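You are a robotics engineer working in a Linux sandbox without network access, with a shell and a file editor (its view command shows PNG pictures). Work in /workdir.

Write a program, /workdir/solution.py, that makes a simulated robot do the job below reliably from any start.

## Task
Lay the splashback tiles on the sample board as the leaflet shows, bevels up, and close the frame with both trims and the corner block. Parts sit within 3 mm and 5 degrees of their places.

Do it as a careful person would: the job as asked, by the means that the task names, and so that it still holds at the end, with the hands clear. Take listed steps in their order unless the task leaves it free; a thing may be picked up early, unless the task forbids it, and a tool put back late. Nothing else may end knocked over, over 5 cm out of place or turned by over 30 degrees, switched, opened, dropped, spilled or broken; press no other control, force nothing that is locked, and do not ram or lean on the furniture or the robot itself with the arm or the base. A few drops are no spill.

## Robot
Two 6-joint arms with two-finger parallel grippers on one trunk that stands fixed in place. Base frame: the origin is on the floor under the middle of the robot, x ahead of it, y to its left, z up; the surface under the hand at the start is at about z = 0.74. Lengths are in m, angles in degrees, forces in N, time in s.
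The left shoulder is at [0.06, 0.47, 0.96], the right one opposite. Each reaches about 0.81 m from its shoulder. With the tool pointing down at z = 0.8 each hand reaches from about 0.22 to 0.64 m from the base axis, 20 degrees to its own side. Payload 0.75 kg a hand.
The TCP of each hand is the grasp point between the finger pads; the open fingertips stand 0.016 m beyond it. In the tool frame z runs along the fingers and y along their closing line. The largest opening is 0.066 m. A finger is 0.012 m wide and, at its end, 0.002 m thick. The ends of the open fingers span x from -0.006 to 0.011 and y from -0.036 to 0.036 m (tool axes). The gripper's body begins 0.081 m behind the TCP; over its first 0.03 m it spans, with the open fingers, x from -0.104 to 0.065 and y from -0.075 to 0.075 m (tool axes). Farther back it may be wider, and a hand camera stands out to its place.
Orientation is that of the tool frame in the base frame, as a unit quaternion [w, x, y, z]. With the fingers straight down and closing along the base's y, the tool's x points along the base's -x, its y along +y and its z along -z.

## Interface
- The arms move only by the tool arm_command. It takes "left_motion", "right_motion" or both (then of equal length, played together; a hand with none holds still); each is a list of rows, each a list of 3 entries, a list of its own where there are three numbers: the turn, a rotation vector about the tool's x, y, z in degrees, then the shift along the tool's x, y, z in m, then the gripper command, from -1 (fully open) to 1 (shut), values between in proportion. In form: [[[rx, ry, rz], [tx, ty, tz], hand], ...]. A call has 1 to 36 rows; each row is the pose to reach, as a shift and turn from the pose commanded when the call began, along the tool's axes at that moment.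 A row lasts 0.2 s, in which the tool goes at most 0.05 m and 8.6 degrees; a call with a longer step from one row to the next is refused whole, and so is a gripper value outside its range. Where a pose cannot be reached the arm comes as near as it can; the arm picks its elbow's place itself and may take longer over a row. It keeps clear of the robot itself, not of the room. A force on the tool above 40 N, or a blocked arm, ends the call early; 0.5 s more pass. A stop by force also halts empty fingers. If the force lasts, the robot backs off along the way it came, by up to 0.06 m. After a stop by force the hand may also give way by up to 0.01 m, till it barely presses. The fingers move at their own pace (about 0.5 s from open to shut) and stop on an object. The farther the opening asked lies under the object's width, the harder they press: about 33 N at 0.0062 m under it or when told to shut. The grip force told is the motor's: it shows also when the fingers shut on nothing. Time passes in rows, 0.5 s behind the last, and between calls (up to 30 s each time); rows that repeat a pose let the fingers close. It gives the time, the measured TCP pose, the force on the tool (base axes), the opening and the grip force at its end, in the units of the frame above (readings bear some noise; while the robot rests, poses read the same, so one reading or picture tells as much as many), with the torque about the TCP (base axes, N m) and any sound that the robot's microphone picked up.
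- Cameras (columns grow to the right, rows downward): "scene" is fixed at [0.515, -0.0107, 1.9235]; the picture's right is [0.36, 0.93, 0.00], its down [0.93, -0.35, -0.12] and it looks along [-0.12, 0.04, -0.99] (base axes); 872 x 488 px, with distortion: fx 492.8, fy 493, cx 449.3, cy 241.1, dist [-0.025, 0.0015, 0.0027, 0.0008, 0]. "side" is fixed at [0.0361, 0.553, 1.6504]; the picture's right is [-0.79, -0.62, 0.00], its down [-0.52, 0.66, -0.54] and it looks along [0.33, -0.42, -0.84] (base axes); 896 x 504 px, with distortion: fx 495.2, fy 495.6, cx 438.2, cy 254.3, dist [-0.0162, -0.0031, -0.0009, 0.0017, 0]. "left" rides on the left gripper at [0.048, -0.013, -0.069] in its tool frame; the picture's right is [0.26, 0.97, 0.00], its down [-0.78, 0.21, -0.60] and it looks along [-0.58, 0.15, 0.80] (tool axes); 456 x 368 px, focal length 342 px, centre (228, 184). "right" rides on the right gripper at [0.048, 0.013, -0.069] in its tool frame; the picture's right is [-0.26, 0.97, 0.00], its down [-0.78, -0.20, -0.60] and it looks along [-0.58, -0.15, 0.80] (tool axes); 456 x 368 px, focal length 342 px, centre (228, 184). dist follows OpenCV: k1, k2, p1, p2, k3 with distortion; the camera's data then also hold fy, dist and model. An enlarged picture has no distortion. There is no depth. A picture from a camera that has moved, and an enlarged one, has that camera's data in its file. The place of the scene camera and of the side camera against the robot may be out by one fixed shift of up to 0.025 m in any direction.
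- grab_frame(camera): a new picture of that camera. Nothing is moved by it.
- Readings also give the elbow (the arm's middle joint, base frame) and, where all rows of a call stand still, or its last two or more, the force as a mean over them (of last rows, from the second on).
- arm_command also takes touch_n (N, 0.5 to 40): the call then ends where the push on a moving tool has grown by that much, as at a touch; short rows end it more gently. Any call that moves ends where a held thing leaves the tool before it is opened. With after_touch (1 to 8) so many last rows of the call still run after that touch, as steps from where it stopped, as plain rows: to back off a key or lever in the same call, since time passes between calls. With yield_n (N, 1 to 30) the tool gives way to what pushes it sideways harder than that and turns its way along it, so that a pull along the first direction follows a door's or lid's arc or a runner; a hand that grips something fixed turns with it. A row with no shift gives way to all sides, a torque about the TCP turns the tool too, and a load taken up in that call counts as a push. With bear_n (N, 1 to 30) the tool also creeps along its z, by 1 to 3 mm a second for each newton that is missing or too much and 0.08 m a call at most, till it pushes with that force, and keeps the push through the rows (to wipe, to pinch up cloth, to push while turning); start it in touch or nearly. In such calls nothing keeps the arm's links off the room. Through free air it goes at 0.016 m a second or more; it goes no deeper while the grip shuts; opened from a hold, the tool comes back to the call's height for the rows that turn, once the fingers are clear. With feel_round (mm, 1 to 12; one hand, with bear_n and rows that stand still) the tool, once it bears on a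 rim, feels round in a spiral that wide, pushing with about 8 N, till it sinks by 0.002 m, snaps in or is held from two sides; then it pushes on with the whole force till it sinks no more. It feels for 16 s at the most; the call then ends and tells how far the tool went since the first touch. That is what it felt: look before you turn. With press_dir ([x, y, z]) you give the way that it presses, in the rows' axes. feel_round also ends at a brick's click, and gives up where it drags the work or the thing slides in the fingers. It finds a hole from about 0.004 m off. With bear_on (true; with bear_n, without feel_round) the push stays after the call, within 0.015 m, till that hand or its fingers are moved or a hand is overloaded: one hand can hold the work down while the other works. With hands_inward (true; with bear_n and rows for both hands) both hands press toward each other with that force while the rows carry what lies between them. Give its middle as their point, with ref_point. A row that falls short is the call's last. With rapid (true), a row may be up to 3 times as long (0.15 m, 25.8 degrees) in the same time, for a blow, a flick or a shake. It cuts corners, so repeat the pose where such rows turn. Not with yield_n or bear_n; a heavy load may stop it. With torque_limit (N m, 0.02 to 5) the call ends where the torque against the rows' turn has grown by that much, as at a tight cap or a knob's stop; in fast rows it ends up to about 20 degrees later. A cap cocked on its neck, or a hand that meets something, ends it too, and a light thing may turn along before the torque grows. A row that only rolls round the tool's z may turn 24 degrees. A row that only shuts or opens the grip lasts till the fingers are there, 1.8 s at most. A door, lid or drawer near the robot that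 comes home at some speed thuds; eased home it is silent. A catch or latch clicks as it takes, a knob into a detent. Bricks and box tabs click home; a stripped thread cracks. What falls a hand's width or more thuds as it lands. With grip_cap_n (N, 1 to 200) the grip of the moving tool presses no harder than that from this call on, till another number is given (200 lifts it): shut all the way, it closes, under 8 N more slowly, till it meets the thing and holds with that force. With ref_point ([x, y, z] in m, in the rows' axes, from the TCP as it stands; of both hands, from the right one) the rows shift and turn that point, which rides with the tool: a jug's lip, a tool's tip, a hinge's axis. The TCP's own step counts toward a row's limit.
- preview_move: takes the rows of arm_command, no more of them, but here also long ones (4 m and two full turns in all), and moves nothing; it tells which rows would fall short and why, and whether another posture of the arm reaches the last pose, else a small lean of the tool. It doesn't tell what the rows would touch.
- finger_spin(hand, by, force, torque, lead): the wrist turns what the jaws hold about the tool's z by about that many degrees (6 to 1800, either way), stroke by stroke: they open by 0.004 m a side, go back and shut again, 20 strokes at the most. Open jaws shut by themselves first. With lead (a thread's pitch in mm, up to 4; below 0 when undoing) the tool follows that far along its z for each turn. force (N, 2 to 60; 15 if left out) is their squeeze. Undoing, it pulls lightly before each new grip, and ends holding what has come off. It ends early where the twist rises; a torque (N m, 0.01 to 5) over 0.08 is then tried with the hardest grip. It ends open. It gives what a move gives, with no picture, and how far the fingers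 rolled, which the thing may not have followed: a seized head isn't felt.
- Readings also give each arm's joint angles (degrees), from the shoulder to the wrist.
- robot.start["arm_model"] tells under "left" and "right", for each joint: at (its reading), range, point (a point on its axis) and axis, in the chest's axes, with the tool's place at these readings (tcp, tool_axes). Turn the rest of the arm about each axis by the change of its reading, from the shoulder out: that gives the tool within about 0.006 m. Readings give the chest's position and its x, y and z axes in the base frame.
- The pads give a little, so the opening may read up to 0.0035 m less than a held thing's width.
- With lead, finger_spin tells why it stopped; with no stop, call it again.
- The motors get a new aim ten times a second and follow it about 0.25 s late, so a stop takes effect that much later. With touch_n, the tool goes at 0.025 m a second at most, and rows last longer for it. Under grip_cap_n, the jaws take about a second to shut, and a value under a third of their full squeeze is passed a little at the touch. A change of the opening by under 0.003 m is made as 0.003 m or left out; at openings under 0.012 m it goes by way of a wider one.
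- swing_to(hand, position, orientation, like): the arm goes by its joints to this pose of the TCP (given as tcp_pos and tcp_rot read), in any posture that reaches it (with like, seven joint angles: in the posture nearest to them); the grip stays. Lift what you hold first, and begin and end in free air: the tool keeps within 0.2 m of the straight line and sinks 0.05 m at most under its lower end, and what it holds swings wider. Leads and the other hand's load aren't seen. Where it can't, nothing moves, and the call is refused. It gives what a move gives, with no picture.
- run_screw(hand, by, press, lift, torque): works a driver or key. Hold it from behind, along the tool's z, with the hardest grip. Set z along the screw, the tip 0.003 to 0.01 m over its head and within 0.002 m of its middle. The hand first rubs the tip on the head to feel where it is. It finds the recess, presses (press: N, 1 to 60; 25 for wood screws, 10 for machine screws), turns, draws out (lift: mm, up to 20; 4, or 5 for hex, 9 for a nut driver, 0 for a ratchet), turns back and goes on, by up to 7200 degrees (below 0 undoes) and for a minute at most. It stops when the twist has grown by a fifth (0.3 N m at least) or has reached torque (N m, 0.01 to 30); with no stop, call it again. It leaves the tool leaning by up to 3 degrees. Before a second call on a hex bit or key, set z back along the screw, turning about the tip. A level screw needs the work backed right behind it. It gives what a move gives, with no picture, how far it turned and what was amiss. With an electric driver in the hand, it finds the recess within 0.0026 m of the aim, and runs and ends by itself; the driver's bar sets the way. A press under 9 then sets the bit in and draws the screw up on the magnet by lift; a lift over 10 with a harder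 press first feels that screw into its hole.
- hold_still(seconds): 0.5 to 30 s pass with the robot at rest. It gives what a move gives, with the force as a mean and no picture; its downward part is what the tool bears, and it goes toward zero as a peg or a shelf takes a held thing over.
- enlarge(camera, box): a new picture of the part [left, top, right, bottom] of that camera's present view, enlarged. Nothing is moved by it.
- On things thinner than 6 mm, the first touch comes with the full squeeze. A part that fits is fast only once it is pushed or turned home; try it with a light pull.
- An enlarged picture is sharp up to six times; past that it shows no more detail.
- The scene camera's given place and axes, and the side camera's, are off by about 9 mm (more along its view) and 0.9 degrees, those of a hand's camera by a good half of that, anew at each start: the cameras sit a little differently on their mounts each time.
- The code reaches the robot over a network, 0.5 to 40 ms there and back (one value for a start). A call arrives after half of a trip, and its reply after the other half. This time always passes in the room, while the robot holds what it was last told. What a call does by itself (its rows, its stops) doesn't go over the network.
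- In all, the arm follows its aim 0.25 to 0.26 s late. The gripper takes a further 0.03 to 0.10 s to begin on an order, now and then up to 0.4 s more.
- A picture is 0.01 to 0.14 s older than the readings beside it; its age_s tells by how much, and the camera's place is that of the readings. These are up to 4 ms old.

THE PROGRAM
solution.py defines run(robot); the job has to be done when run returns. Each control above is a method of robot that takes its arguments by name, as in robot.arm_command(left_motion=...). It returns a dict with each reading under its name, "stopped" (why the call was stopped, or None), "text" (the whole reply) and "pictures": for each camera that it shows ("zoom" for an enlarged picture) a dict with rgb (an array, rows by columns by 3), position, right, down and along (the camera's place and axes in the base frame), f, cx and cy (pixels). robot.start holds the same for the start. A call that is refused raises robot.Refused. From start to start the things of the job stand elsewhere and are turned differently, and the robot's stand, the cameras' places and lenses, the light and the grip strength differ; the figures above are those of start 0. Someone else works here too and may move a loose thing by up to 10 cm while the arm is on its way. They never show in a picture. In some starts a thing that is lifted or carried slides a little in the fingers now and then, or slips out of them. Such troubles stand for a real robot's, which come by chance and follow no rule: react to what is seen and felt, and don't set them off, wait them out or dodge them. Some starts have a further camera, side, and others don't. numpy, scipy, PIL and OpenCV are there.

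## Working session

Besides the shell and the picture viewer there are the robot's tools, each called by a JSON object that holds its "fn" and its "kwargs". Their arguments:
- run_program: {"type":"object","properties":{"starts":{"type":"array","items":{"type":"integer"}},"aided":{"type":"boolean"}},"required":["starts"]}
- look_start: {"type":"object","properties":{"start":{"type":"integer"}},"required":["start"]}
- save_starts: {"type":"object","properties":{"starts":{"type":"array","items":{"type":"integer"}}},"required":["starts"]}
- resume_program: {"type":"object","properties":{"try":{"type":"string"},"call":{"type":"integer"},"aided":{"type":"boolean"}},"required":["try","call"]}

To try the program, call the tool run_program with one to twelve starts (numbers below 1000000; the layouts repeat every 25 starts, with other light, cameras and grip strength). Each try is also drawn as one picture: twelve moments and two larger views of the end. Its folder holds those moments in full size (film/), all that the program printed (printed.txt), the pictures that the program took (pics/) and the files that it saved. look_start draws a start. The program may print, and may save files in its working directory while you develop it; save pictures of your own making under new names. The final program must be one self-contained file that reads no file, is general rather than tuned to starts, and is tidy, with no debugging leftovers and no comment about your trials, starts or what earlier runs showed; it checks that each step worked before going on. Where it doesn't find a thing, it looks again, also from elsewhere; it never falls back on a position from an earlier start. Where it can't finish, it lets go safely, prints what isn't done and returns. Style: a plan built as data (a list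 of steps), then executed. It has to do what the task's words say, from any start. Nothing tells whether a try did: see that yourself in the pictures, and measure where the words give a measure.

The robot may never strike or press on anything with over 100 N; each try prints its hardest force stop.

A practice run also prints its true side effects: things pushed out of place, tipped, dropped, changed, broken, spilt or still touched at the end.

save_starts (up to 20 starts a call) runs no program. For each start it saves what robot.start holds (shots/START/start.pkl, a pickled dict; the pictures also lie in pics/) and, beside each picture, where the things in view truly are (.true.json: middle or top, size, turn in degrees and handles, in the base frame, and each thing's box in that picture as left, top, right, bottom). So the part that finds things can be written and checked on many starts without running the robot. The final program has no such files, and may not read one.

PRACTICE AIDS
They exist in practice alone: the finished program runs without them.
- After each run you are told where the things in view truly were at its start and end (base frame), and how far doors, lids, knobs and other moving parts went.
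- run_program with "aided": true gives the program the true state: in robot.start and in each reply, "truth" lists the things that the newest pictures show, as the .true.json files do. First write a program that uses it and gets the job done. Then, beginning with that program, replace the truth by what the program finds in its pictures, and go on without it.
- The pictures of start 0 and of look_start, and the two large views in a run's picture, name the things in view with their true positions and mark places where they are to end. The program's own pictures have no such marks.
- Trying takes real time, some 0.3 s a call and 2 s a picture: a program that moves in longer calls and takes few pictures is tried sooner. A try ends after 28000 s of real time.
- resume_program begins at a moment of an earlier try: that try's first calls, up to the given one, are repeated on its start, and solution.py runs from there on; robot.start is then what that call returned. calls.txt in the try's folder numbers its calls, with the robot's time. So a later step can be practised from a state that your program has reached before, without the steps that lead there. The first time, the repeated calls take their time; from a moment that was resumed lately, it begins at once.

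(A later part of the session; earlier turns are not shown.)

```bash
cd /workdir && cat x_dev.py && cat tr.sh && cat t51.py && cat show.py
```

```text
# ======== development logging (not part of the final program)
import pickle, time, traceback, builtins
_MAXCALLS, _MAXTROUBLES = 1800, 8
_T = open("trace.txt", "w"); _D = [0]; _PICS = []; _S = {"clock": 0.0, "truth": [], "n": 0}
np.set_printoptions(precision=1, suppress=True, linewidth=200)
def _log(*a):
    _T.write("%6.1f %4d " % (_S["clock"], _S["n"]) + "  " * _D[0] + " ".join(str(x) for x in a) + "\n"); _T.flush()
def print(*a):
    builtins.print("[%.0f s, call %d]" % (_S["clock"], _S["n"]), *a); _log("PRINT", *a); _S["troubles"] = _S.get("troubles", 0) + 1
class _Robot:
    def __init__(s, r): s.r = r; s.start = r.start; s.Refused = r.Refused; _S["truth"] = r.start.get("truth", [])
    def __getattr__(s, name):
        def call(**k):
            _S["n"] += 1
            if _S["n"] > _MAXCALLS or _S.get("troubles", 0) > _MAXTROUBLES: raise KeyError("dev abort")
            r = getattr(s.r, name)(**k)
            _S["clock"] = r.get("clock", _S["clock"])
            if r.get("truth"): _S["truth"] = r["truth"]
            if name in ("arm_command", "swing_to"):
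                odd = [l for l in r["text"].split("\n") if ":" not in l[:22] or l.startswith(("sound", "stopped", "note"))]
                odd = [l for l in odd if l.strip() and not l.startswith(("left_", "right_", "chest", "clock", "left joints allow", "right joints allow"))]
                if odd: _log("TEXT", odd)
            return r
        return call
def _board(pose):
    b = inverse(_J.room.board.pose) @ pose
    return "b(%.1f %.1f %.1f | %.1f %.1f %.1f)" % (*(b[:3, 3] / MM), *(Rotation.from_matrix(b[:3, :3]).as_euler("xyz") / DEG))
def _slotmiss(part):
    best = min(((_J.misfit(part, _J.place(s)), s) for s in SLOTS if s.kind == part.kind), key=lambda p: np.abs(p[0]).max())
    return "slot%s max %.1f" % (best[0].mean(0) / MM, np.abs(best[0]).max() / MM) if np.abs(best[0]).max() < 0.12 else ""
def _wrap(cls, name, before=None, after=None):
    old = getattr(cls, name)
    def new(self, *a, **k):
        if before: _log(name.upper(), before(self, *a, **k))
        _D[0] += 1
        try: r = old(self, *a, **k)
        except Trouble as t:
            _log("!! trouble in", name, t); raise
        finally: _D[0] -= 1
        if after:
            t = after(self, r, *a, **k)
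            if not (isinstance(t, str) and t == "-"): _log(name + ":", t)
        return r
    setattr(cls, name, new)
def _tilt(p): return "tilt %.0f" % np.degrees(np.arccos(min(1, -p[2, 2])))
def _miss(arm, pose): return "miss %s rot %s F %s" % ((apply(arm.tool, TIP) - apply(pose, TIP)) / MM, difference(arm.tool, pose)[3:] / DEG, np.array(arm.reply[arm.side + "_contact_force"]))
def _overlay(view, camera, things):
    im = np.ascontiguousarray(view.rgb[..., ::-1]).astype(np.uint8); raw = cv2.imencode(".jpg", im, [1, 93])[1]
    return raw, view.clear.copy() if view.clear.size < 2e5 else None
_FITS = []
_fit = fit
def fit(views, camera, covariance, things, doubts, *a, **k):
    before = [(t.kind, t.pose.copy(), t.toppled) for t in things]
    f = _fit(views, camera, covariance, things, doubts, *a, **k)
    _FITS.append((views, camera, covariance, before, [(t.kind, t.pose.copy(), t.toppled) for t in things], f, things)); del _FITS[:-12]
    return f
def _keep(tag, entry):
    views, camera, covariance, before, after, f, things = entry
    for v in views[:12]:
        _PICS.append(dict(screens=[(t.kind, t.pose) for t in v.screens], extra=_S.get("extra"), tag=tag, n=_S["n"], jpg=cv2.imencode(".jpg", v.rgb[..., ::-1].astype(np.uint8), [1, 95])[1], clear=cv2.imencode(".png", v.clear)[1], f=v.f, centre=v.centre, given=v.given,
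                          camera0=camera, covariance=covariance, camera=f.camera, before=before, after=after))
_look = Hands.look
def look(self, arm, part=None, guesses=(), rough=False):
    _FITS.clear(); tool = arm.tool; ok = "raised"; _S["extra"] = (arm.mount, arm.width, arm.side)
    try:
        ok = _look(self, arm, part, guesses, rough); return ok
    finally:
        if _FITS:
            e = max(_FITS, key=lambda e: e[5].matched[e[6][-1]].sum()); f, things = e[5], e[6]
            _keep("look %s %s" % (arm.side, ok), e if ok is True else _FITS[0])
            d = difference(arm.tool, tool)
            _log("look#%d" % (len(_PICS) - 1), ok, "fits", len(_FITS), "share %.2f of %d" % (f.share(*things), sum(v.sum() for v in f.stations.values())), "tool moved", (apply(arm.tool, TIP) - apply(tool, TIP)) / MM, d[3:] / DEG,
                 *([part.kind, f.matched[things[-1]], f.stations[things[-1]], "vs guess", difference(part.pose, guesses[0][0]) / np.r_[[MM] * 3, [DEG] * 3], _board(part.pose), _slotmiss(part)] if part else []),
                 "refuted", [t.kind for t in things if f.refutes(t)] or "")
Hands.look = look
_wrap(Job, "do", lambda s, step: (step.action, [str(x) for x in step.slots][:1]))
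_wrap(Job, "let_go", lambda s: "")
_wrap(Hands, "carry", lambda s, p: "%s %s %s cost %.1f %s off %.0f spots %d" % (p.arm.side, p.part.kind, p.part.place / MM, p.cost, _tilt(p.grip), apply(p.grip, TIP)[0] / MM, len(p.spots)))
_wrap(Hands, "take", lambda s, a, p, g: "", lambda s, r, a, p, g: "width %.1f %s" % (a.width / MM, _miss(a, p.pose @ g)))
_wrap(Hands, "put", lambda s, a, sp: "")
_wrap(Hands, "push", lambda s, st, ah, ex: "%s %s shift %s %s cost %.1f expect %s" % (st.arm.side, st.part.kind, st.shift / MM, _tilt(st.start), st.cost, _slotmiss(Thing(st.part.kind, ex))))
_wrap(Hands, "bear_on", lambda s, st: "%s at %s shift %s %s" % (st.arm.side, st.start[:3, 3] / MM, st.shift / MM, _tilt(st.start)), lambda s, r, st: "height %.1f" % (r / MM))
_wrap(Hands, "calibrate", lambda s, a: a.side, lambda s, r, a: "errors %s %s" % (a.errors[:6] / DEG, a.errors[6:9] / MM))
_wrap(Hands, "park", None)
_wrap(Arm, "glide", None, lambda s, r, pose, *a, **k: _miss(s, pose))
_settle = Arm.settle
def settle(self, miss, tol, tries):
    n = _S["n"]; m = miss(self.tool); _settle(self, miss, tol, tries); _log("settle x%d" % (_S["n"] - n), m[:4] / MM, "->", miss(self.tool)[:4] / MM)
Arm.settle = settle
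_wrap(Arm, "descend", None, lambda s, r, pose: _miss(s, pose))
_wrap(Hands, "thread", None, lambda s, r, a, pose, drop: "drop %.1f %s" % (drop / MM, r))
_wrap(Hands, "set_down", None, lambda s, r, a, pose: r)
_wrap(Arm, "set_fingers", None, lambda s, r, o: "asked %.1f width %.1f force %s" % (o / MM, s.width / MM, s.reply[s.side + "_gripper_force"]))
def _laid(s):
    out = []
    for k, slot in enumerate(SLOTS):
        for p in s.parts:
            m = _J.misfit(p, _J.place(slot)) / MM
            if p.kind == slot.kind and np.abs(m.mean(0)).max() < 20:
                out.append("%d:%.1f,%.1f" % (k, *m.mean(0)[:2]) + ("/%.1f" % (wrap(yaw_of(p.pose) - yaw_of(_J.place(slot)), p.shape.period) / DEG)))
    return " ".join(out)
def _surveyed(s, r, *a):
    _FITS and _PICS.extend(dict(tag="survey", n=_S["n"], jpg=cv2.imencode(".jpg", v.rgb[..., ::-1].astype(np.uint8), [1, 95])[1], clear=cv2.imencode(".png", v.clear)[1], f=v.f, centre=v.centre, given=v.given,
                 camera0=s.camera, camera=s.camera, before=None, after=[(t.kind, t.pose.copy(), t.toppled) for t in s.things]) for v in r)
    pickle.dump((s.camera, s.leaflet, s.front, [(t.kind, t.pose, t.toppled) for t in s.things], [(a.mount, a.errors, a.doubt, a.edges, a.calibrated) for a in _J.hands.arms]), open("state%04d.pkl" % _S["n"], "wb"))
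    return "pics to #%d; %d parts, missing %s; laid: %s" % (len(_PICS) - 1, len(s.parts), [k for k in STOCK if s.missing(k)], _laid(s)) + "".join(" %s:%s" % (p.kind.split()[0] + "-TOPPLED" * p.toppled, _board(p.pose).replace(" ", "_")) for p in s.parts if p.toppled or not s.rests(p))
_wrap(Room, "survey", None, _surveyed)
_find_hole = find_hole
def find_hole(v, camera, pose):
    r = _find_hole(v, camera, pose)
    _PICS.append(dict(tag="hole", n=_S["n"], jpg=cv2.imencode(".jpg", v.rgb[..., ::-1].astype(np.uint8), [1, 95])[1], clear=cv2.imencode(".png", v.clear)[1], f=v.f, centre=v.centre, given=v.given,
                 camera0=camera, camera=camera, before=None, after=[(t.kind, t.pose.copy(), t.toppled) for t in _J.room.things]))
    _log("hole#%d" % (len(_PICS) - 1), None if r is None else r / MM); return r
_wrap(Room, "refine", None, lambda s, r, p: _slotmiss(p))
def _held(s): return (_slotmiss(Thing(s.load.kind, s.tool @ inverse(s.grip))) + " " + _board(s.tool @ inverse(s.grip)) + " F %s" % np.array(s.reply[s.side + "_contact_force"])) if s.load else ""
_wrap(Arm, "follow", None, lambda s, r, *a, **k: _held(s) if s.load and len(s.load.shape.holes) else "-")
_wrap(Arm, "rock", lambda s, f, sp: _held(s), lambda s, r, f, sp: _held(s))
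_read = Arm.read
def read(self, reply): _read(self, reply); self.reply = reply
Arm.read = read
_wrap(Hands, "scout", lambda s: "", lambda s, r: [k for k in STOCK if s.room.missing(k)])
_Job = Job
def Job(robot):
    global _J
    _J = _Job(robot); return _J
_run = run
def run(robot):
    t0 = time.process_time()
    try: _run(_Robot(robot))
    except Exception:
        builtins.print(traceback.format_exc()[-700:] if 'dev abort' not in traceback.format_exc() else 'dev abort')
    finally:
        pickle.dump(_PICS, open("pics.pkl", "wb")); builtins.print("cpu %.0f s" % (time.process_time() - t0))
# tr.sh RUN [pattern] : filtered trace
grep -v "joints allow a turn about the tool's z of: \[[-0-9., ]*\]\"\]$" runs/$1*/trace.txt | grep -E "${2:-.}" | sed -E 's/ +/ /g; s/\[ /[/g; s/refuted $//; s/tool moved/tm/; s/ fits 1//' 
import glob,re,sys,numpy as np
rows=[]
for f in sorted(glob.glob('runs/0[2-9]*/trace.txt')):
    if f<'runs/'+sys.argv[1]: continue
    t=open(f).read()
    if 'All tiles are laid' not in t: continue
    l=[x for x in t.split('\n') if 'survey:' in x][-1]
    d={int(k):(float(x),float(y),float(a)) for k,x,y,a in re.findall(r' (\d+):(-?[\d.]+),(-?[\d.]+)/(-?[\d.]+)',l)}
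    if len(d)<17: continue
    a=np.array([d[k] for k in range(17)]); rows.append(a); h=np.hypot(a[:,0],a[:,1])
    print(f[5:-10],'max %.1f at %d'%(h.max(),h.argmax()),a[h.argmax()],'turn %.1f at %d'%(abs(a[:,2]).max(),abs(a[:,2]).argmax()))
r=np.array(rows); np.set_printoptions(precision=1,suppress=True,linewidth=200)
for n,v in (('mean x',r[...,0].mean(0)),('max x',r[...,0].max(0)),('min x',r[...,0].min(0)),('mean y',r[...,1].mean(0)),('max y',r[...,1].max(0)),('min y',r[...,1].min(0))): print(n,v)
# python3 show.py rundir i j k ...  -> v/a.jpg  (overlay of logged looks; suffix b = before fit, r = raw)
from devlib import *
import sys
def load(run): return pickle.load(open(glob.glob(f'/workdir/runs/{run}*/pics.pkl')[0],'rb'))
def view_of(e):
    v=View.__new__(View); v.rgb=cv2.imdecode(e['jpg'],1)[...,::-1].astype(np.float32); v.clear=cv2.imdecode(e['clear'],0); v.f,v.centre,v.given=e['f'],e['centre'],e['given']; v.screens=[Thing(*t) for t in e.get('screens',[])]; return v
def wire(v,camera,things,sc,box):
    x0,y0,x1,y1=box
    im=cv2.resize(np.ascontiguousarray(v.rgb[y0:y1,x0:x1,::-1]).astype(np.uint8),None,fx=sc,fy=sc,interpolation=cv2.INTER_CUBIC)
    for k,t in enumerate(things):
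        for s in t.shape.solids:
            for j in (1,2):
                P=s.points[:,j]
                if np.isnan(P).any(): continue
                for p in v.project(camera,apply(t.pose,P)):
                    cv2.circle(im,tuple(np.int32(np.round(((p-(x0,y0)+0.5)*sc-0.5)*16)).tolist()),18,[(0,255,255),(0,255,0),(0,0,255),(255,255,0),(255,0,255)][k%5],-1,cv2.LINE_AA,4)
    return im
if __name__=='__main__':
    L=load(sys.argv[1]); ims=[]
    for a in sys.argv[2:]:
        e=L[int(a.rstrip('br'))]; v=view_of(e); b=a.endswith('b')
        sc=(1.5 if len(sys.argv)<7 else 1) if v.rgb.shape[1]<500 else 0.8
        if a.endswith('r'): im=cv2.resize(v.rgb[...,::-1].astype(np.uint8),None,fx=sc,fy=sc,interpolation=cv2.INTER_CUBIC)
        else: im=overlay(v,e['camera0' if b else 'camera'],[Thing(*t) for t in e['before' if b else 'after']],2,sc)
        cv2.putText(im,a+' '+e['tag'],(4,16),0,0.55,(0,255,255),1); ims.append(im)
    h=max(i.shape[0] for i in ims); w=max(i.shape[1] for i in ims); c=min(len(ims),max(1,1400//w))
    ims=[np.pad(i,((0,h-i.shape[0]),(0,w-i.shape[1]),(0,0))) for i in ims]; ims+=[ims[0]*0]*(-len(ims)%c)
    cv2.imwrite('v/a.jpg',np.vstack([np.hstack(ims[k:k+c]) for k in range(0,len(ims),c)]),[1,88])
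```

```bash
cd /workdir && bash tr.sh 035_start162 | awk '$2>=38 && $2<=100' | cut -c1-260 | grep -v TEXT | head -70
```

```text
 68.0 39 look#18 True share 0.97 of 513 tm [1.6 1.3 -0.8] [0.4 -0.2 0.1] 
 71.8 41 look#19 True share 0.98 of 157 tm [-3.5 -3.7 -1. ] [-0. -0.2 -0.1] 
 79.6 43 look#20 True share 0.82 of 853 tm [-0.8 0.2 -1.1] [-0.3 0.1 -0.1] 
 83.5 45 look#21 True share 0.89 of 484 tm [-0.3 -0. 1. ] [-0.1 -0. 0.1] 
 83.5 45 calibrate: errors [1.4 0. -0.2 -3.4 2.4 0.8] [2. -4.2 -0.6]
 83.5 45 DO ('lay', ['the black tile in row 1, place 1'])
 83.5 45 CARRY left black tile [531.8 333.8 740. ] cost 0.8 tilt 0 off 0 spots 77
 90.5 47 look#22 True share 0.99 of 153 tm [0.1 -1.1 0.4] [0. 0.1 -0.1] black tile [55. 13.] [56. 13.] vs guess [-0.1 0. -0. -0. -0. 0.1] b(21.1 140.4 0.0 | 0.0 -0.0 6.3) 
 90.5 47 TAKE 
 92.0 49 look#23 True share 1.00 of 145 tm [0. 0.1 0.3] [0. 0. -0.] black tile [48. 13.] [48. 13.] vs guess [-0.1 -0.1 -0. -0. 0. 0. ] b(20.9 140.3 0.0 | 0.0 -0.0 6.4) 
 92.0 49 settle x0 [-0.5 -1. ] -> [-0.5 -1. ]
 93.8 50 glide: miss [0. -0.5 -1. ] rot [-0.1 0.2 -0.4] F [1.7 -0.8 1.7]
 93.8 50 descend: miss [0. -0.5 -1. ] rot [-0.1 0.2 -0.4] F [1.7 -0.8 1.7]
 94.9 51 set_fingers: asked 40.1 width 48.2 force 27.5
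 94.9 51 take: width 48.2 miss [0. -0. -1.5] rot [0.1 0.2 -0.1] F [0.3 -0.4 5.8]
 94.9 51 PUT 
 100.7 53 look#24 False fits 7 share 0.67 of 175 tm [0.2 0.1 -0.2] [-0. -0.1 0. ] black tile [19. 13.] [44. 13.] vs guess [0. 0. -0. 0. 0. -0.] b(-40.8 -53.5 38.9 | 0.1 -0.2 -90.0) slot[-15.5 -3.6 27.3] max 27.5 
 100.7 53 !! trouble in put the black tile does not lie well in the fingers
 100.7 53 !! trouble in carry the black tile does not lie well in the fingers
 100.7 53 PRINT Trouble: the black tile does not lie well in the fingers.
 100.7 53 LET_GO 
 102.4 54 glide: miss [-0.3 0. -0.5] rot [0.1 0.1 -0. ] F [3.5 -1.5 -5.1]
 107.4 57 glide: miss [-0.3 0.6 0. ] rot [-0.1 -0. -0. ] F [-1. 1.4 4.9]
 108.5 58 set_fingers: asked 56.1 width 56.2 force 0.1
 115.2 70 survey: pics to #33; 17 parts, missing []; laid: 
 115.2 70 CARRY left black tile [313.2 0.4 751.6] cost 0.9 tilt 12 off 0 spots 77
 122.2 72 look#34 True share 0.94 of 508 tm [0. -0.5 1. ] [0.2 -0.1 0.1] black tile [55. 13.] [56. 14.] vs guess [0.1 -1.2 -0. -0. 0. -0. ] b(-199.7 -192.6 11.6 | 0.0 0.0 -90.3) slot[-75.5 55.3 -0. ] max 75.7 
 122.2 72 TAKE 
 124.0 74 look#35 True share 0.95 of 392 tm [0.2 -0.1 -0.5] [-0. -0. 0.] black tile [47. 13.] [47. 13.] vs guess [0. -0.1 0. -0. -0. 0. ] b(-199.7 -192.7 11.6 | 0.0 0.0 -90.3) slot[-75.5 55.2 -0. ] max 75.7 
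 124.0 74 settle x0 [0.5 0.6] -> [0.5 0.6]
 125.5 75 glide: miss [-0.4 -0.8 0.3] rot [-0. 0.1 0. ] F [-4.8 7. 2.8]
 125.5 75 descend: miss [-0.4 -0.8 0.3] rot [-0. 0.1 0. ] F [-4.8 7. 2.8]
 126.7 76 set_fingers: asked 40.1 width 48.2 force 27.3
 126.7 76 take: width 48.2 miss [0.9 -3. 0.6] rot [-0.5 -0.2 -0.1] F [-0.8 0.4 3.2]
 126.7 76 PUT 
 130.1 78 look#36 False fits 7 share 0.79 of 359 tm [-0.1 0.2 -0.1] [-0.1 0. -0. ] black tile [18. 13.] [43. 13.] vs guess [-0. 0. -0. 0. 0. 0.] b(-40.7 -52.1 39.4 | -0.1 -0.0 -90.2) slot[-15.4 -2.2 27.8] max 27.9 
 130.1 78 !! trouble in put the black tile does not lie well in the fingers
 130.1 78 !! trouble in carry the black tile does not lie well in the fingers
 130.1 78 PRINT Trouble: the black tile does not lie well in the fingers.
 130.1 78 LET_GO 
 132.0 79 glide: miss [0.8 0.1 -0.3] rot [0.2 -0. -0. ] F [0.2 1.2 -1.2]
 137.1 82 glide: miss [0.9 -1. 1.9] rot [-0. -0.1 0.1] F [0.5 -0.7 2. ]
 138.1 83 set_fingers: asked 56.1 width 56.2 force 0.0
 145.0 95 survey: pics to #45; 17 parts, missing []; laid: 
 145.0 95 CARRY left black tile [349.4 -34.4 751.6] cost 1.1 tilt 0 off 0 spots 77
 152.7 97 look#46 True share 0.98 of 314 tm [-0. 0.4 0.1] [0.2 -0.1 0. ] black tile [55. 13.] [55. 13.] vs guess [-0.1 -0.7 -0. 0. 0. 0.1] b(-164.0 -227.1 11.6 | 0.0 0.0 -90.3) slot[-39.7 20.8 -0. ] max 39.9 
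 152.7 97 TAKE 
 154.5 99 look#47 True share 0.95 of 207 tm [0. -0.2 -0.1] [-0. -0. -0.] black tile [48. 13.] [48. 13.] vs guess [-0.1 -0.1 0. 0. 0. -0.1] b(-164.1 -227.2 11.6 | 0.0 0.0 -90.3) slot[-39.8 20.7 -0. ] max 40.1 
 154.5 99 settle x0 [1.5 0.5] -> [1.5 0.5]
 156.0 100 glide: miss [1.2 0.7 1.3] rot [0. -0. 0.2] F [1.7 -1.9 2.5]
```

```bash
cd /workdir && python3 t51.py 034 | cut -c1-200
```

```text
034_start125 max 1.6 at 4 [1.3 1.  0. ] turn 0.6 at 0
034_start126 max 1.8 at 8 [1.3 1.2 0.2] turn 0.9 at 10
034_start127 max 2.1 at 5 [ 1.3  1.6 -0.2] turn 0.5 at 7
034_start130 max 1.9 at 4 [ 1.5  1.1 -0. ] turn 0.7 at 12
034_start132 max 2.5 at 10 [ 2.3  0.9 -0.2] turn 0.3 at 9
034_start133 max 2.0 at 8 [ 1.9  0.7 -0.1] turn 0.5 at 7
034_start135 max 2.3 at 8 [1.7 1.5 0.1] turn 0.6 at 12
034_start141 max 2.3 at 4 [1.5 1.7 0.1] turn 0.8 at 6
035_start134 max 2.3 at 11 [1.8 1.4 0. ] turn 0.3 at 7
035_start135 max 2.3 at 10 [ 2.2  0.6 -0. ] turn 0.5 at 11
035_start153 max 2.1 at 11 [1.7 1.3 0.2] turn 0.6 at 13
035_start156 max 2.2 at 11 [2.2 0.4 0.3] turn 0.7 at 7
035_start162 max 1.5 at 7 [ 1.4  0.6 -0. ] turn 0.6 at 6
035_start169 max 2.3 at 12 [ 1.9  1.3 -0. ] turn 0.4 at 9
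035_start171 max 1.9 at 10 [1.6 1.  0. ] turn 0.4 at 12
035_start173 max 1.8 at 11 [1.1 1.4 0.5] turn 0.9 at 14
mean x [ 0.9  0.9  0.8  1.2  1.3  1.2  1.2  1.4  1.5  1.4  1.   1.4  1.3  1.1 -0.4  0.  -0.2]
max x [ 1.1  1.2  1.1  1.6  1.5  1.5  1.5  1.7  2.   1.9  2.3  2.2  2.1  2.2 -0.1  0.6  0.3]
min x [ 0.5  0.5  0.4  0.8  1.1  0.9  0.8  0.7  0.9  1.  -0.1  0.4  0.3  0.2 -0.6 -0.5 -0.5]
mean y [ 0.5  0.5  0.2  0.7  0.8  0.7  0.   0.6  0.7  0.4  0.9  0.5  0.2  0.3 -0.2 -0.3  0.1]
max y [1.1 1.5 0.9 1.1 1.7 1.7 1.2 1.1 1.5 1.7 1.1 1.4 1.6 1.8 0.5 0.3 0.7]
min y [-0.5 -0.6 -0.8 -0.2 -0.7 -1.1 -0.8  0.  -0.2 -0.7  0.3 -0.9 -1.2 -0.8 -0.7 -1.4 -0.6]
```

```bash
cd /workdir && python3 show.py 035_start162 24r 24b 36r 36b && cat src/c_fit.py
```

```text
# ---------------------------------------------------------------- fitting models to pictures

class View:
    """An undistorted picture, the pixels of it that are of use, and screens that may hide the work."""

    def __init__(self, picture):
        self.rgb = picture["rgb"].astype(np.float32)
        self.f, self.centre = picture["f"], np.array([picture["cx"], picture["cy"]]) - 0.5
        axes = np.array([picture[name] for name in ("right", "down", "along")], float).T
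        self.given = frame(Rotation.from_matrix(axes).as_matrix(), picture["position"])
        self.clear, self.screens = np.ones(self.rgb.shape[:2], np.uint8), []

    def project(self, camera, points):
        local = (points - camera[:3, 3]) @ camera[:3, :3]
        return self.centre + self.f * local[..., :2] / np.maximum(local[..., 2:], 1e-3)

    def rays(self, camera, pixels):
        local = np.c_[(pixels - self.centre) / self.f, np.ones(len(pixels))]
        return unit(local @ camera[:3, :3].T)

    def hide(self, camera, points):
        outline = cv2.convexHull(np.clip(self.project(camera, points), -2e4, 2e4).astype(np.int32))
        cv2.fillConvexPoly(self.clear, outline, 0)

    def sample(self, pixels, image=None):
        """Values of the image at pixels (rows by columns by 2); zero outside it."""
        image = self.rgb if image is None else image
        return cv2.remap(image, pixels.astype(np.float32), None, cv2.INTER_LINEAR)

    def shows(self, pixels):
        if pixels.size == 0:
            return np.zeros(pixels.shape[:-1], bool)
        pixels = np.nan_to_num(pixels, nan=-9.0)
        return self.sample(pixels.reshape(-1, 1, 2), self.clear).reshape(pixels.shape[:-1]) > 0


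def tint_of(rgb):
    logs = np.log(rgb + 6.0)
    return logs[..., :2] - logs[..., 1:]


def cast(eye, rays, things, inset=0.0):
    """Distance to the first solid along each ray, and that solid's tint."""
    distance = np.full(len(rays), np.inf)
    tints = np.tile(TINTS["wood"], (len(rays), 1))
    for thing in things:
        origin = (eye - thing.place) @ thing.pose[:3, :3]
        local = rays @ thing.pose[:3, :3]
        for solid in thing.shape.solids:
            if solid.tint == "hole":
                continue
            to_middle = solid.middle - origin
            near = np.flatnonzero(to_middle @ to_middle - (local @ to_middle) ** 2 < solid.radius ** 2)
            rate = local[near] @ solid.normals.T
            at = (solid.offsets - inset - solid.normals @ origin) / np.where(rate == 0, 1e-12, rate)
            enter = np.where(rate < 0, at, -np.inf).max(1)
            leave = np.where(rate >= 0, at, np.inf).min(1)
            hit = (enter < leave) & (enter > 0) & (enter < distance[near])
            distance[near[hit]] = enter[hit]
            tints[near[hit]] = TINTS[solid.tint]
    return distance, tints


def tops(points, things):
    """The height of the things over these points, or 0 where there is none."""
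    eye = points.mean(0) + 50 * UP
    rays = unit(points - eye)
    return np.maximum(eye[2] + rays[:, 2] * cast(eye, rays, things)[0], 0)


@dataclass
class Edges:
    """Model points, each with the pixel and the normal of the picture edge found for it.

    A seam, a narrow gap, or a side seen against its own tint may show no edge; all other points are firm.
    """
    view: View
    owner: np.ndarray
    end: np.ndarray
    local: np.ndarray
    pixel: np.ndarray
    normal: np.ndarray
    weight: np.ndarray
    firm: np.ndarray


def find_edges(view, camera, things, reach):
    """Seeks every visible side of the things within reach pixels of where it is expected.

    A side shows up to three parallel lines (foot, shoulder, top of the bevel), which are sought
    together, and only where the tint changes across them as the model says it should.
    """
    solids = [(i, thing, solid) for i, thing in enumerate(things) for solid in thing.shape.solids]
    owner = np.concatenate([np.full(len(s.points), i) for i, _, s in solids])
    end = np.concatenate([np.abs(s.outward[:, 0]) > 0.5 for _, _, s in solids])
    local = np.concatenate([s.points for _, _, s in solids])
    points = np.concatenate([apply(t.pose, s.points) for _, t, s in solids])
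    along = np.concatenate([s.along @ t.pose[:3, :3].T for _, t, s in solids])
    inside = np.concatenate([np.tile(TINTS.get(s.tint, (np.nan, np.nan)), (len(s.points), 1))
                             for _, _, s in solids])
    eye = camera[:3, 3]
    pixels = view.project(camera, points)
    keep = view.shows(pixels[:, 1]) & ((points[:, 1] - eye) @ camera[:3, 2] > 0.03)
    owner, end, local, points, along, inside, pixels = (
        a[keep] for a in (owner, end, local, points, along, inside, pixels))
    rays = np.nan_to_num(points - eye).reshape(-1, 3)
    first, _ = cast(eye, unit(rays), things + view.screens, 0.3 * MM)
    seen = (first > np.linalg.norm(rays, axis=1)).reshape(-1, 3) & ~np.isnan(points[..., 0])
    keep = seen[:, 1]
    owner, end, local, points, along, inside, pixels, seen = (
        a[keep] for a in (owner, end, local, points, along, inside, pixels, seen))
    pixel = pixels[:, 1]
    if len(pixel) == 0:
        return Edges(view, owner, end, local[:, 1], pixel, pixel, np.zeros(0), end)
    tangent = unit(view.project(camera, points[:, 1] + along * MM) - pixel)
    normal = np.c_[-tangent[:, 1], tangent[:, 0]]
    lines = np.where(seen, np.nan_to_num(((pixels - pixel[:, None]) * normal[:, None]).sum(-1)), 0)
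    seen &= np.abs(lines) < 30
    lines = np.where(seen, lines, 0)
    outer = np.maximum(lines[:, 0], 0) + 2.5
    past = view.rays(camera, pixel + normal * outer[:, None])
    distance, outside = cast(eye, past, things + view.screens)
    abutting = eye[2] + past[:, 2] * distance > points[:, 0, 2] + 3 * MM
    shaded = ~abutting & (tops(points[:, 0] + np.cross(along, UP) * 6.5 * MM, things) > points[:, 0, 2] + 3 * MM)

    pad = int(np.abs(lines).max()) + 6
    steps = np.arange(-reach - pad, reach + pad + 0.1, 0.5)
    track = pixel[:, None] + normal[:, None] * steps[None, :, None]
    profile = sum(view.sample(track + t * tangent[:, None]) for t in (-1.5, -0.5, 0.5, 1.5)) / 4
    free = view.sample(track, view.clear.astype(np.float32))
    slope = np.zeros(track.shape[:2], np.float32)
    slope[:, 2:-2] = np.linalg.norm(profile[:, 4:] - profile[:, :-4], axis=-1)
    slope = cv2.GaussianBlur(slope, (5, 1), 1.0) / (profile.mean((1, 2))[:, None] + 30)
    strength = np.sqrt(slope + 0.02) - np.sqrt(0.02)
    shifts = np.arange(-reach, reach + 0.1, 0.5)
    rows = np.tile(np.arange(len(pixel))[:, None], (1, len(shifts)))

    def at(image, offset):
        return view.sample(np.dstack([(shifts + offset[:, None] - steps[0]) * 2, rows]), image)

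    score = sum(at(strength, lines[:, k]) * seen[:, k:k + 1] for k in range(3))
    within, beyond = at(profile, np.full(len(pixel), -2.0)), at(profile, outer)
    step = np.nan_to_num(outside - inside)
    size = np.linalg.norm(step, axis=1)[:, None]
    change = tint_of(beyond) - tint_of(within)
    share = (change * step[:, None]).sum(-1) / (size ** 2 + 1e-9)
    agreement = np.where(size > 0.1, np.clip((share - 0.15) / 0.4, 0, 1), 0.5)
    brighter = np.log((within.sum(-1) + 20) / (beyond.sum(-1) + 20))
    glare = (inside == TINTS["brass"]).all(1)[:, None] * np.clip(brighter / 0.2 - 0.3, 0, 1)
    agreement = np.maximum(agreement, np.maximum(glare, 0.5 * shaded[:, None]))
    agreement = np.where(np.isnan(inside[:, :1]), np.minimum(np.abs(brighter) / 0.4, 1), agreement)
    score *= agreement * (at(free, np.full(len(pixel), -3.0)) > 0.99) * (at(free, outer + 1) > 0.99)
    best = np.argmax(score * np.exp(-0.5 * (shifts / reach) ** 2), 1)
    index = np.arange(len(best))
    left, peak, right = (score[index, np.clip(best + k, 0, len(shifts) - 1)] for k in (-1, 0, 1))
    fine = 0.5 * (left - right) / np.minimum(left - 2 * peak + right, -1e-6)
    shift = shifts[best] + 0.5 * np.clip(fine, -1, 1)
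    weight = np.clip((peak - 0.08) / 0.3, 0, 1) * (best > 0) * (best < len(shifts) - 1)
    firm = (size[:, 0] > 0.1) & ~abutting & ~shaded | np.isnan(inside[:, 0])
    return Edges(view, owner, end, local[:, 1], pixel + normal * shift[:, None], normal, weight, firm)


@dataclass
class Fit:
    """For each thing, its stations [long sides, ends]: those in sight, those that tell, those on an edge."""
    camera: np.ndarray
    covariance: np.ndarray
    sighted: dict
    stations: dict
    matched: dict

    def share(self, *things):
        """The part of the things' visible outlines that lies on edges of the picture."""
        return sum(self.matched[t].sum() for t in things) / max(sum(self.stations[t].sum() for t in things), 1)

    def confirms(self, thing, least=10):
        stations, matched = self.stations[thing], self.matched[thing]
        return matched.sum() >= max(least, 0.5 * self.sighted[thing].sum()) and self.share(thing) > 0.6 \
            and (matched >= 0.35 * stations - 0.5).all()

    def refutes(self, thing):
        return self.stations[thing].sum() >= 20 and self.share(thing) < 0.35


def fit(views, camera, covariance, things, doubts, reaches=(8, 4, 2), start=None, carried=False):
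    """Adjusts the camera, and the things that have a doubt (in their own axes), to the views' edges.

    If the last thing is carried along with the camera, its doubt is that of its place in the hand.
    """
    free = [thing for thing in things if thing in doubts]
    priors = [camera] + [thing.pose for thing in free]
    axes = [block_diag(t.pose[:3, :3], t.pose[:3, :3]) / doubts[t] for t in free]
    information = block_diag(np.linalg.inv(covariance), *(a @ a.T for a in axes))
    if carried:
        link = np.eye(len(information))
        link[-6:, :6] = -rates(lambda step: nudged(camera, step) @ inverse(camera) @ priors[-1], np.zeros(6))
        information = link.T @ information @ link
    column = np.array([6 + 6 * free.index(t) if t in free else -1 for t in things])
    camera = camera if start is None else start
    for reach in reaches:
        found = [find_edges(view, camera, things, reach) for view in views]
        for scale in (reach, reach / 2, reach / 3, reach / 3):
            now = [camera] + [thing.pose for thing in free]
            matrix = information.copy()
            pull = -information @ np.concatenate([difference(a, b) for a, b in zip(now, priors)])
            poses = np.array([thing.pose for thing in things])
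            counts = np.zeros((3, len(things), 2))
            for edges in found:
                view, owner = edges.view, edges.owner
                arm = np.einsum("nij,nj->ni", poses[owner, :3, :3], edges.local)
                points = arm + poses[owner, :3, 3]
                seen = (points - camera[:3, 3]) @ camera[:3, :3]
                miss = ((view.project(camera, points) - edges.pixel) * edges.normal).sum(1)
                rate = np.c_[edges.normal, -(edges.normal * seen[:, :2]).sum(1) / seen[:, 2]]
                rate = rate * view.f / seen[:, 2:] @ camera[:3, :3].T
                jacobian = np.zeros((len(miss), len(pull)))
                jacobian[:, :6] = -np.c_[rate, np.cross(points - camera[:3, 3], rate)]
                moving = np.flatnonzero(column[owner] >= 0)
                jacobian[moving[:, None], column[owner[moving], None] + np.arange(6)] = \
                    np.c_[rate, np.cross(arm, rate)][moving]
                weight = edges.weight * (edges.firm | (edges.weight > 0.45))
                weight /= (1 + (miss / scale) ** 2) ** 2 * max(scale, 1.0) ** 2
                matrix += jacobian.T @ (jacobian * weight[:, None])
                pull -= jacobian.T @ (weight * miss)
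                hit = (edges.weight > 0.15) & (np.abs(miss) < np.maximum(1.2, 0.45 * MM * view.f / seen[:, 2]))
                for count, counted in zip(counts, (True, edges.firm | hit, hit)):
                    np.add.at(count, (owner, edges.end.astype(int)), counted)
            step = np.linalg.solve(matrix, pull).reshape(-1, 6)
            camera = nudged(camera, step[0])
            for thing, own in zip(free, step[1:]):
                thing.pose = nudged(thing.pose, own)
    return Fit(camera, np.linalg.inv(matrix)[:6, :6], *(dict(zip(things, count)) for count in counts))


def align_roughly(view, camera, things, step=5, margin=14):
    """The camera, turned so that the tints of the model lie best on those of the picture."""
    height, width = (n // step for n in view.clear.shape)
    columns, rows = (np.arange(-margin, n + margin) * step + (step - 1) / 2 for n in (width, height))
    pixels = np.dstack(np.meshgrid(columns, rows))
    _, tints = cast(camera[:3, 3], view.rays(camera, pixels.reshape(-1, 2)), things + view.screens)
    model = cv2.GaussianBlur(np.float32(tints.reshape(pixels.shape)), (0, 0), 1.0)
    inner = pixels[margin:-margin, margin:-margin]
    seen = tint_of(view.sample(inner, cv2.blur(view.rgb, (step, step))))
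    score = cv2.matchTemplate(model, seen, cv2.TM_CCOEFF_NORMED, mask=np.float32(view.shows(inner)))
    row, column = np.unravel_index(np.argmax(np.nan_to_num(score, nan=-1, posinf=-1, neginf=-1)), score.shape)
    right, down = (np.array([column, row]) - margin) * step / view.f * 0.9
    return camera @ frame(turn([-down, right, 0]))
```

View /workdir/v/a.jpg

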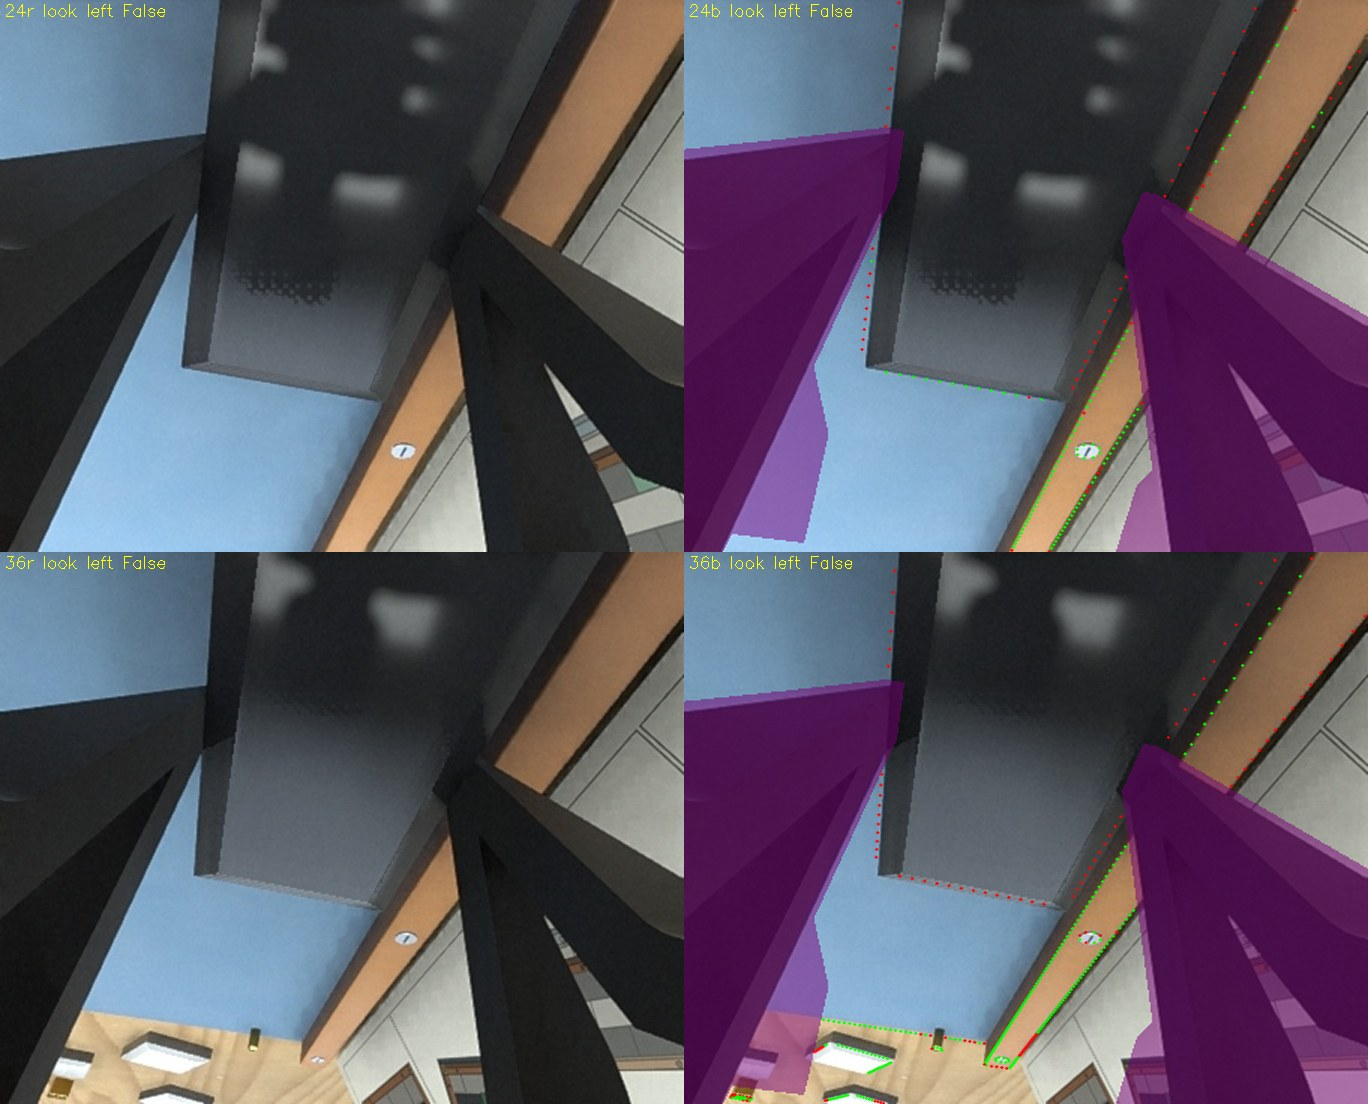

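```bash
cd /workdir && bash tr.sh 035_start162 | awk '$2>=236 && $2<=252' | cut -c1-260 | grep -v TEXT | head -30; echo; bash tr.sh 035_start171 | awk '$2>=1076 && $2<=1092' | cut -c1-260 | grep -v TEXT | head -30
```

```text
 376.7 238 survey: pics to #80; 17 parts, missing []; laid: 0:1.1,0.7/-0.1 1:0.4,-0.1/-0.1 2:0.3,0.4/-0.1
 376.7 238 DO ('lay', ['the half tile in row 2, place 1'])
 376.7 238 CARRY right half tile [501.9 -466.7 740. ] cost 4.5 tilt 43 off -6 spots 73
 388.4 240 look#81 True share 0.91 of 728 tm [-0.6 0.3 0.3] [-0. -0.1 0.2] half tile [26. 26.] [26. 26.] vs guess [0.7 -0.5 0. 0. -0. 0.2] b(-13.7 -660.3 -0.0 | -0.0 -0.0 80.6) 
 388.4 240 TAKE 
 390.0 242 look#82 True share 0.89 of 629 tm [-0.6 -0.2 -0.3] [0. 0. -0.1] half tile [23. 13.] [23. 17.] vs guess [-0.2 0.7 0. 0. -0. 0. ] b(-13.9 -659.6 -0.0 | -0.0 -0.0 80.6) 
 390.0 242 settle x0 [-0.5 -1.6] -> [-0.5 -1.6]
 391.8 243 glide: miss [0.3 -0.6 -0.7] rot [-0.1 0.3 -0.2] F [-5.4 1. 4. ]
 391.8 243 descend: miss [0.3 -0.6 -0.7] rot [-0.1 0.3 -0.2] F [-5.4 1. 4. ]
 393.0 244 set_fingers: asked 40.1 width 47.8 force 26.7
 393.0 244 take: width 47.8 miss [1.1 -0.9 -0.4] rot [-0.2 0. -0.2] F [-1.8 -0.2 4.6]
 393.0 244 PUT 
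 400.4 246 look#83 True fits 7 share 0.88 of 253 tm [0.4 -0.5 -0.6] [-0.1 -0. -0. ] half tile [4. 16.] [8. 18.] vs guess [-0.2 -1.5 -1. 10.4 0. 0.2] b(-149.3 -28.5 40.8 | -0.7 -10.5 90.3) slot[24.5 -3.4 29.2] max 34.0 
 400.4 246 !! trouble in put the half tile cannot be set down as it is held
 400.4 246 !! trouble in carry the half tile cannot be set down as it is held
 400.4 246 PRINT Trouble: the half tile cannot be set down as it is held.
 400.4 246 LET_GO 
 402.3 247 glide: miss [0.9 0.4 3.7] rot [0.1 -0.3 -0. ] F [7.8 11.6 -4.9]
 407.2 250 glide: miss [0.3 1.6 3.6] rot [0.4 -0.1 0.1] F [-4.3 -4.5 5.4]
 408.7 251 set_fingers: asked 56.1 width 55.8 force 0.0

1853.9 1076 look#267 True share 0.96 of 135 tm [0.2 0. -0.1] [-0. -0. 0.] long trim [36. 0.] [41. 0.] vs guess [0.3 -0.3 -0.3 -0.2 -0.1 -0. ] b(-206.5 -148.1 30.4 | -0.2 -0.4 90.0) slot[0.5 0.8 18.8] max 19.9 
1853.9 1077 hole#268 [0.2 0.5]
1853.9 1078 hole#269 [0.2 0.8]
1853.9 1078 refine: slot[0. 1.3 18.8] max 19.9
1855.7 1080 settle x2 [-1.2 -0. -1.3 -0. ] -> [0.5 0.2 0.2 0.2]
1857.2 1081 follow: slot[-0.7 -0.7 7. ] max 8.4 b(-207.7 -149.6 18.6 | 0.0 0.5 90.2) F [2.3 2.6 2.5]
1858.1 1082 follow: slot[-0. 0.2 6.6] max 7.2 b(-207.0 -148.7 18.2 | -0.1 0.2 90.0) F [11.2 11.4 -3.5]
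1858.1 1082 glide: miss [-0. 0.2 1.6] rot [-0.2 -0.1 0. ] F [11.2 11.4 -3.5]
1858.1 1082 ROCK slot[-0. 0.2 6.6] max 7.2 b(-207.0 -148.7 18.2 | -0.1 0.2 90.0) F [11.2 11.4 -3.5]
1861.8 1083 rock: slot[-0.2 -0.5 8.4] max 8.8 b(-207.2 -149.4 20.0 | 0.0 -0.2 89.7) F [1.2 1. -1.8]
1862.8 1084 follow: slot[2.2 -0.3 7.1] max 7.9 b(-204.8 -149.2 18.7 | -0.4 -0.3 89.5) F [-6.7 -8. 4.8]
1862.8 1084 glide: miss [2.1 -0.3 3.6] rot [0.3 -0.4 -0.5] F [-6.7 -8. 4.8]
1862.8 1084 ROCK slot[2.2 -0.3 7.1] max 7.9 b(-204.8 -149.2 18.7 | -0.4 -0.3 89.5) F [-6.7 -8. 4.8]
1866.5 1085 rock: slot[2.4 -0.2 6.9] max 7.2 b(-204.6 -149.1 18.5 | -0.1 -0.1 89.6) F [-2.4 -4.6 6.2]
1867.4 1086 follow: slot[2.5 -0.1 6. ] max 6.5 b(-204.5 -149.0 17.6 | -0.2 -0.2 89.6) F [4.3 3. 12.5]
1867.4 1086 glide: miss [2.4 -0.2 4. ] rot [0.2 -0.2 -0.4] F [4.3 3. 12.5]
1868.3 1087 follow: slot[2.3 -0.2 6.2] max 6.8 b(-204.7 -149.1 17.8 | -0.1 -0.2 89.5) F [4.2 6. 1.1]
1868.3 1087 glide: miss [-0.1 -0.1 0.2] rot [0.1 0.1 -0.1] F [4.2 6. 1.1]
1868.3 1088 look#270 True share 0.96 of 109 tm [0.1 -0.1 -0.1] [0. -0. 0.] long trim [36. 0.] [40. 0.] vs guess [-0.1 -0.5 0.8 4. -0.1 -0. ] b(-204.3 -149.6 18.7 | -0.1 -4.2 89.5) slot[2.7 -0.7 7.1] max 18.0 
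1868.3 1088 thread: drop 5.0 False
1870.8 1089 follow: slot[-13.9 -13.3 8. ] max 16.4 b(-220.9 -162.2 19.6 | 2.9 3.1 90.0) F [2.5 3. 5.8]
1870.8 1090 look#271 True share 0.95 of 95 tm [-0.4 0.1 0.1] [0. 0. 0.] long trim [37. 0.] [40. 0.] vs guess [-0.5 0.2 -0.1 1.9 -0.1 -0.1] b(-221.3 -162.0 19.5 | 3.0 1.2 90.0) slot[-14.3 -13.1 7.9] max 14.3 
1870.8 1090 !! trouble in put the long trim cannot be set down as it is held
1870.8 1090 !! trouble in carry the long trim cannot be set down as it is held
1870.8 1090 PRINT Trouble: the long trim cannot be set down as it is held.
1870.8 1090 LET_GO 
1872.0 1091 follow: slot[-20.9 -20.9 24.4] max 32.4 b(-227.9 -169.8 36.0 | 4.3 2.9 89.9) F [-1.8 -1.9 -3. ]
1872.0 1091 glide: miss [-6.5 -7.7 -6.6] rot [-1.6 1.4 -0.1] F [-1.8 -1.9 -3. ]
```

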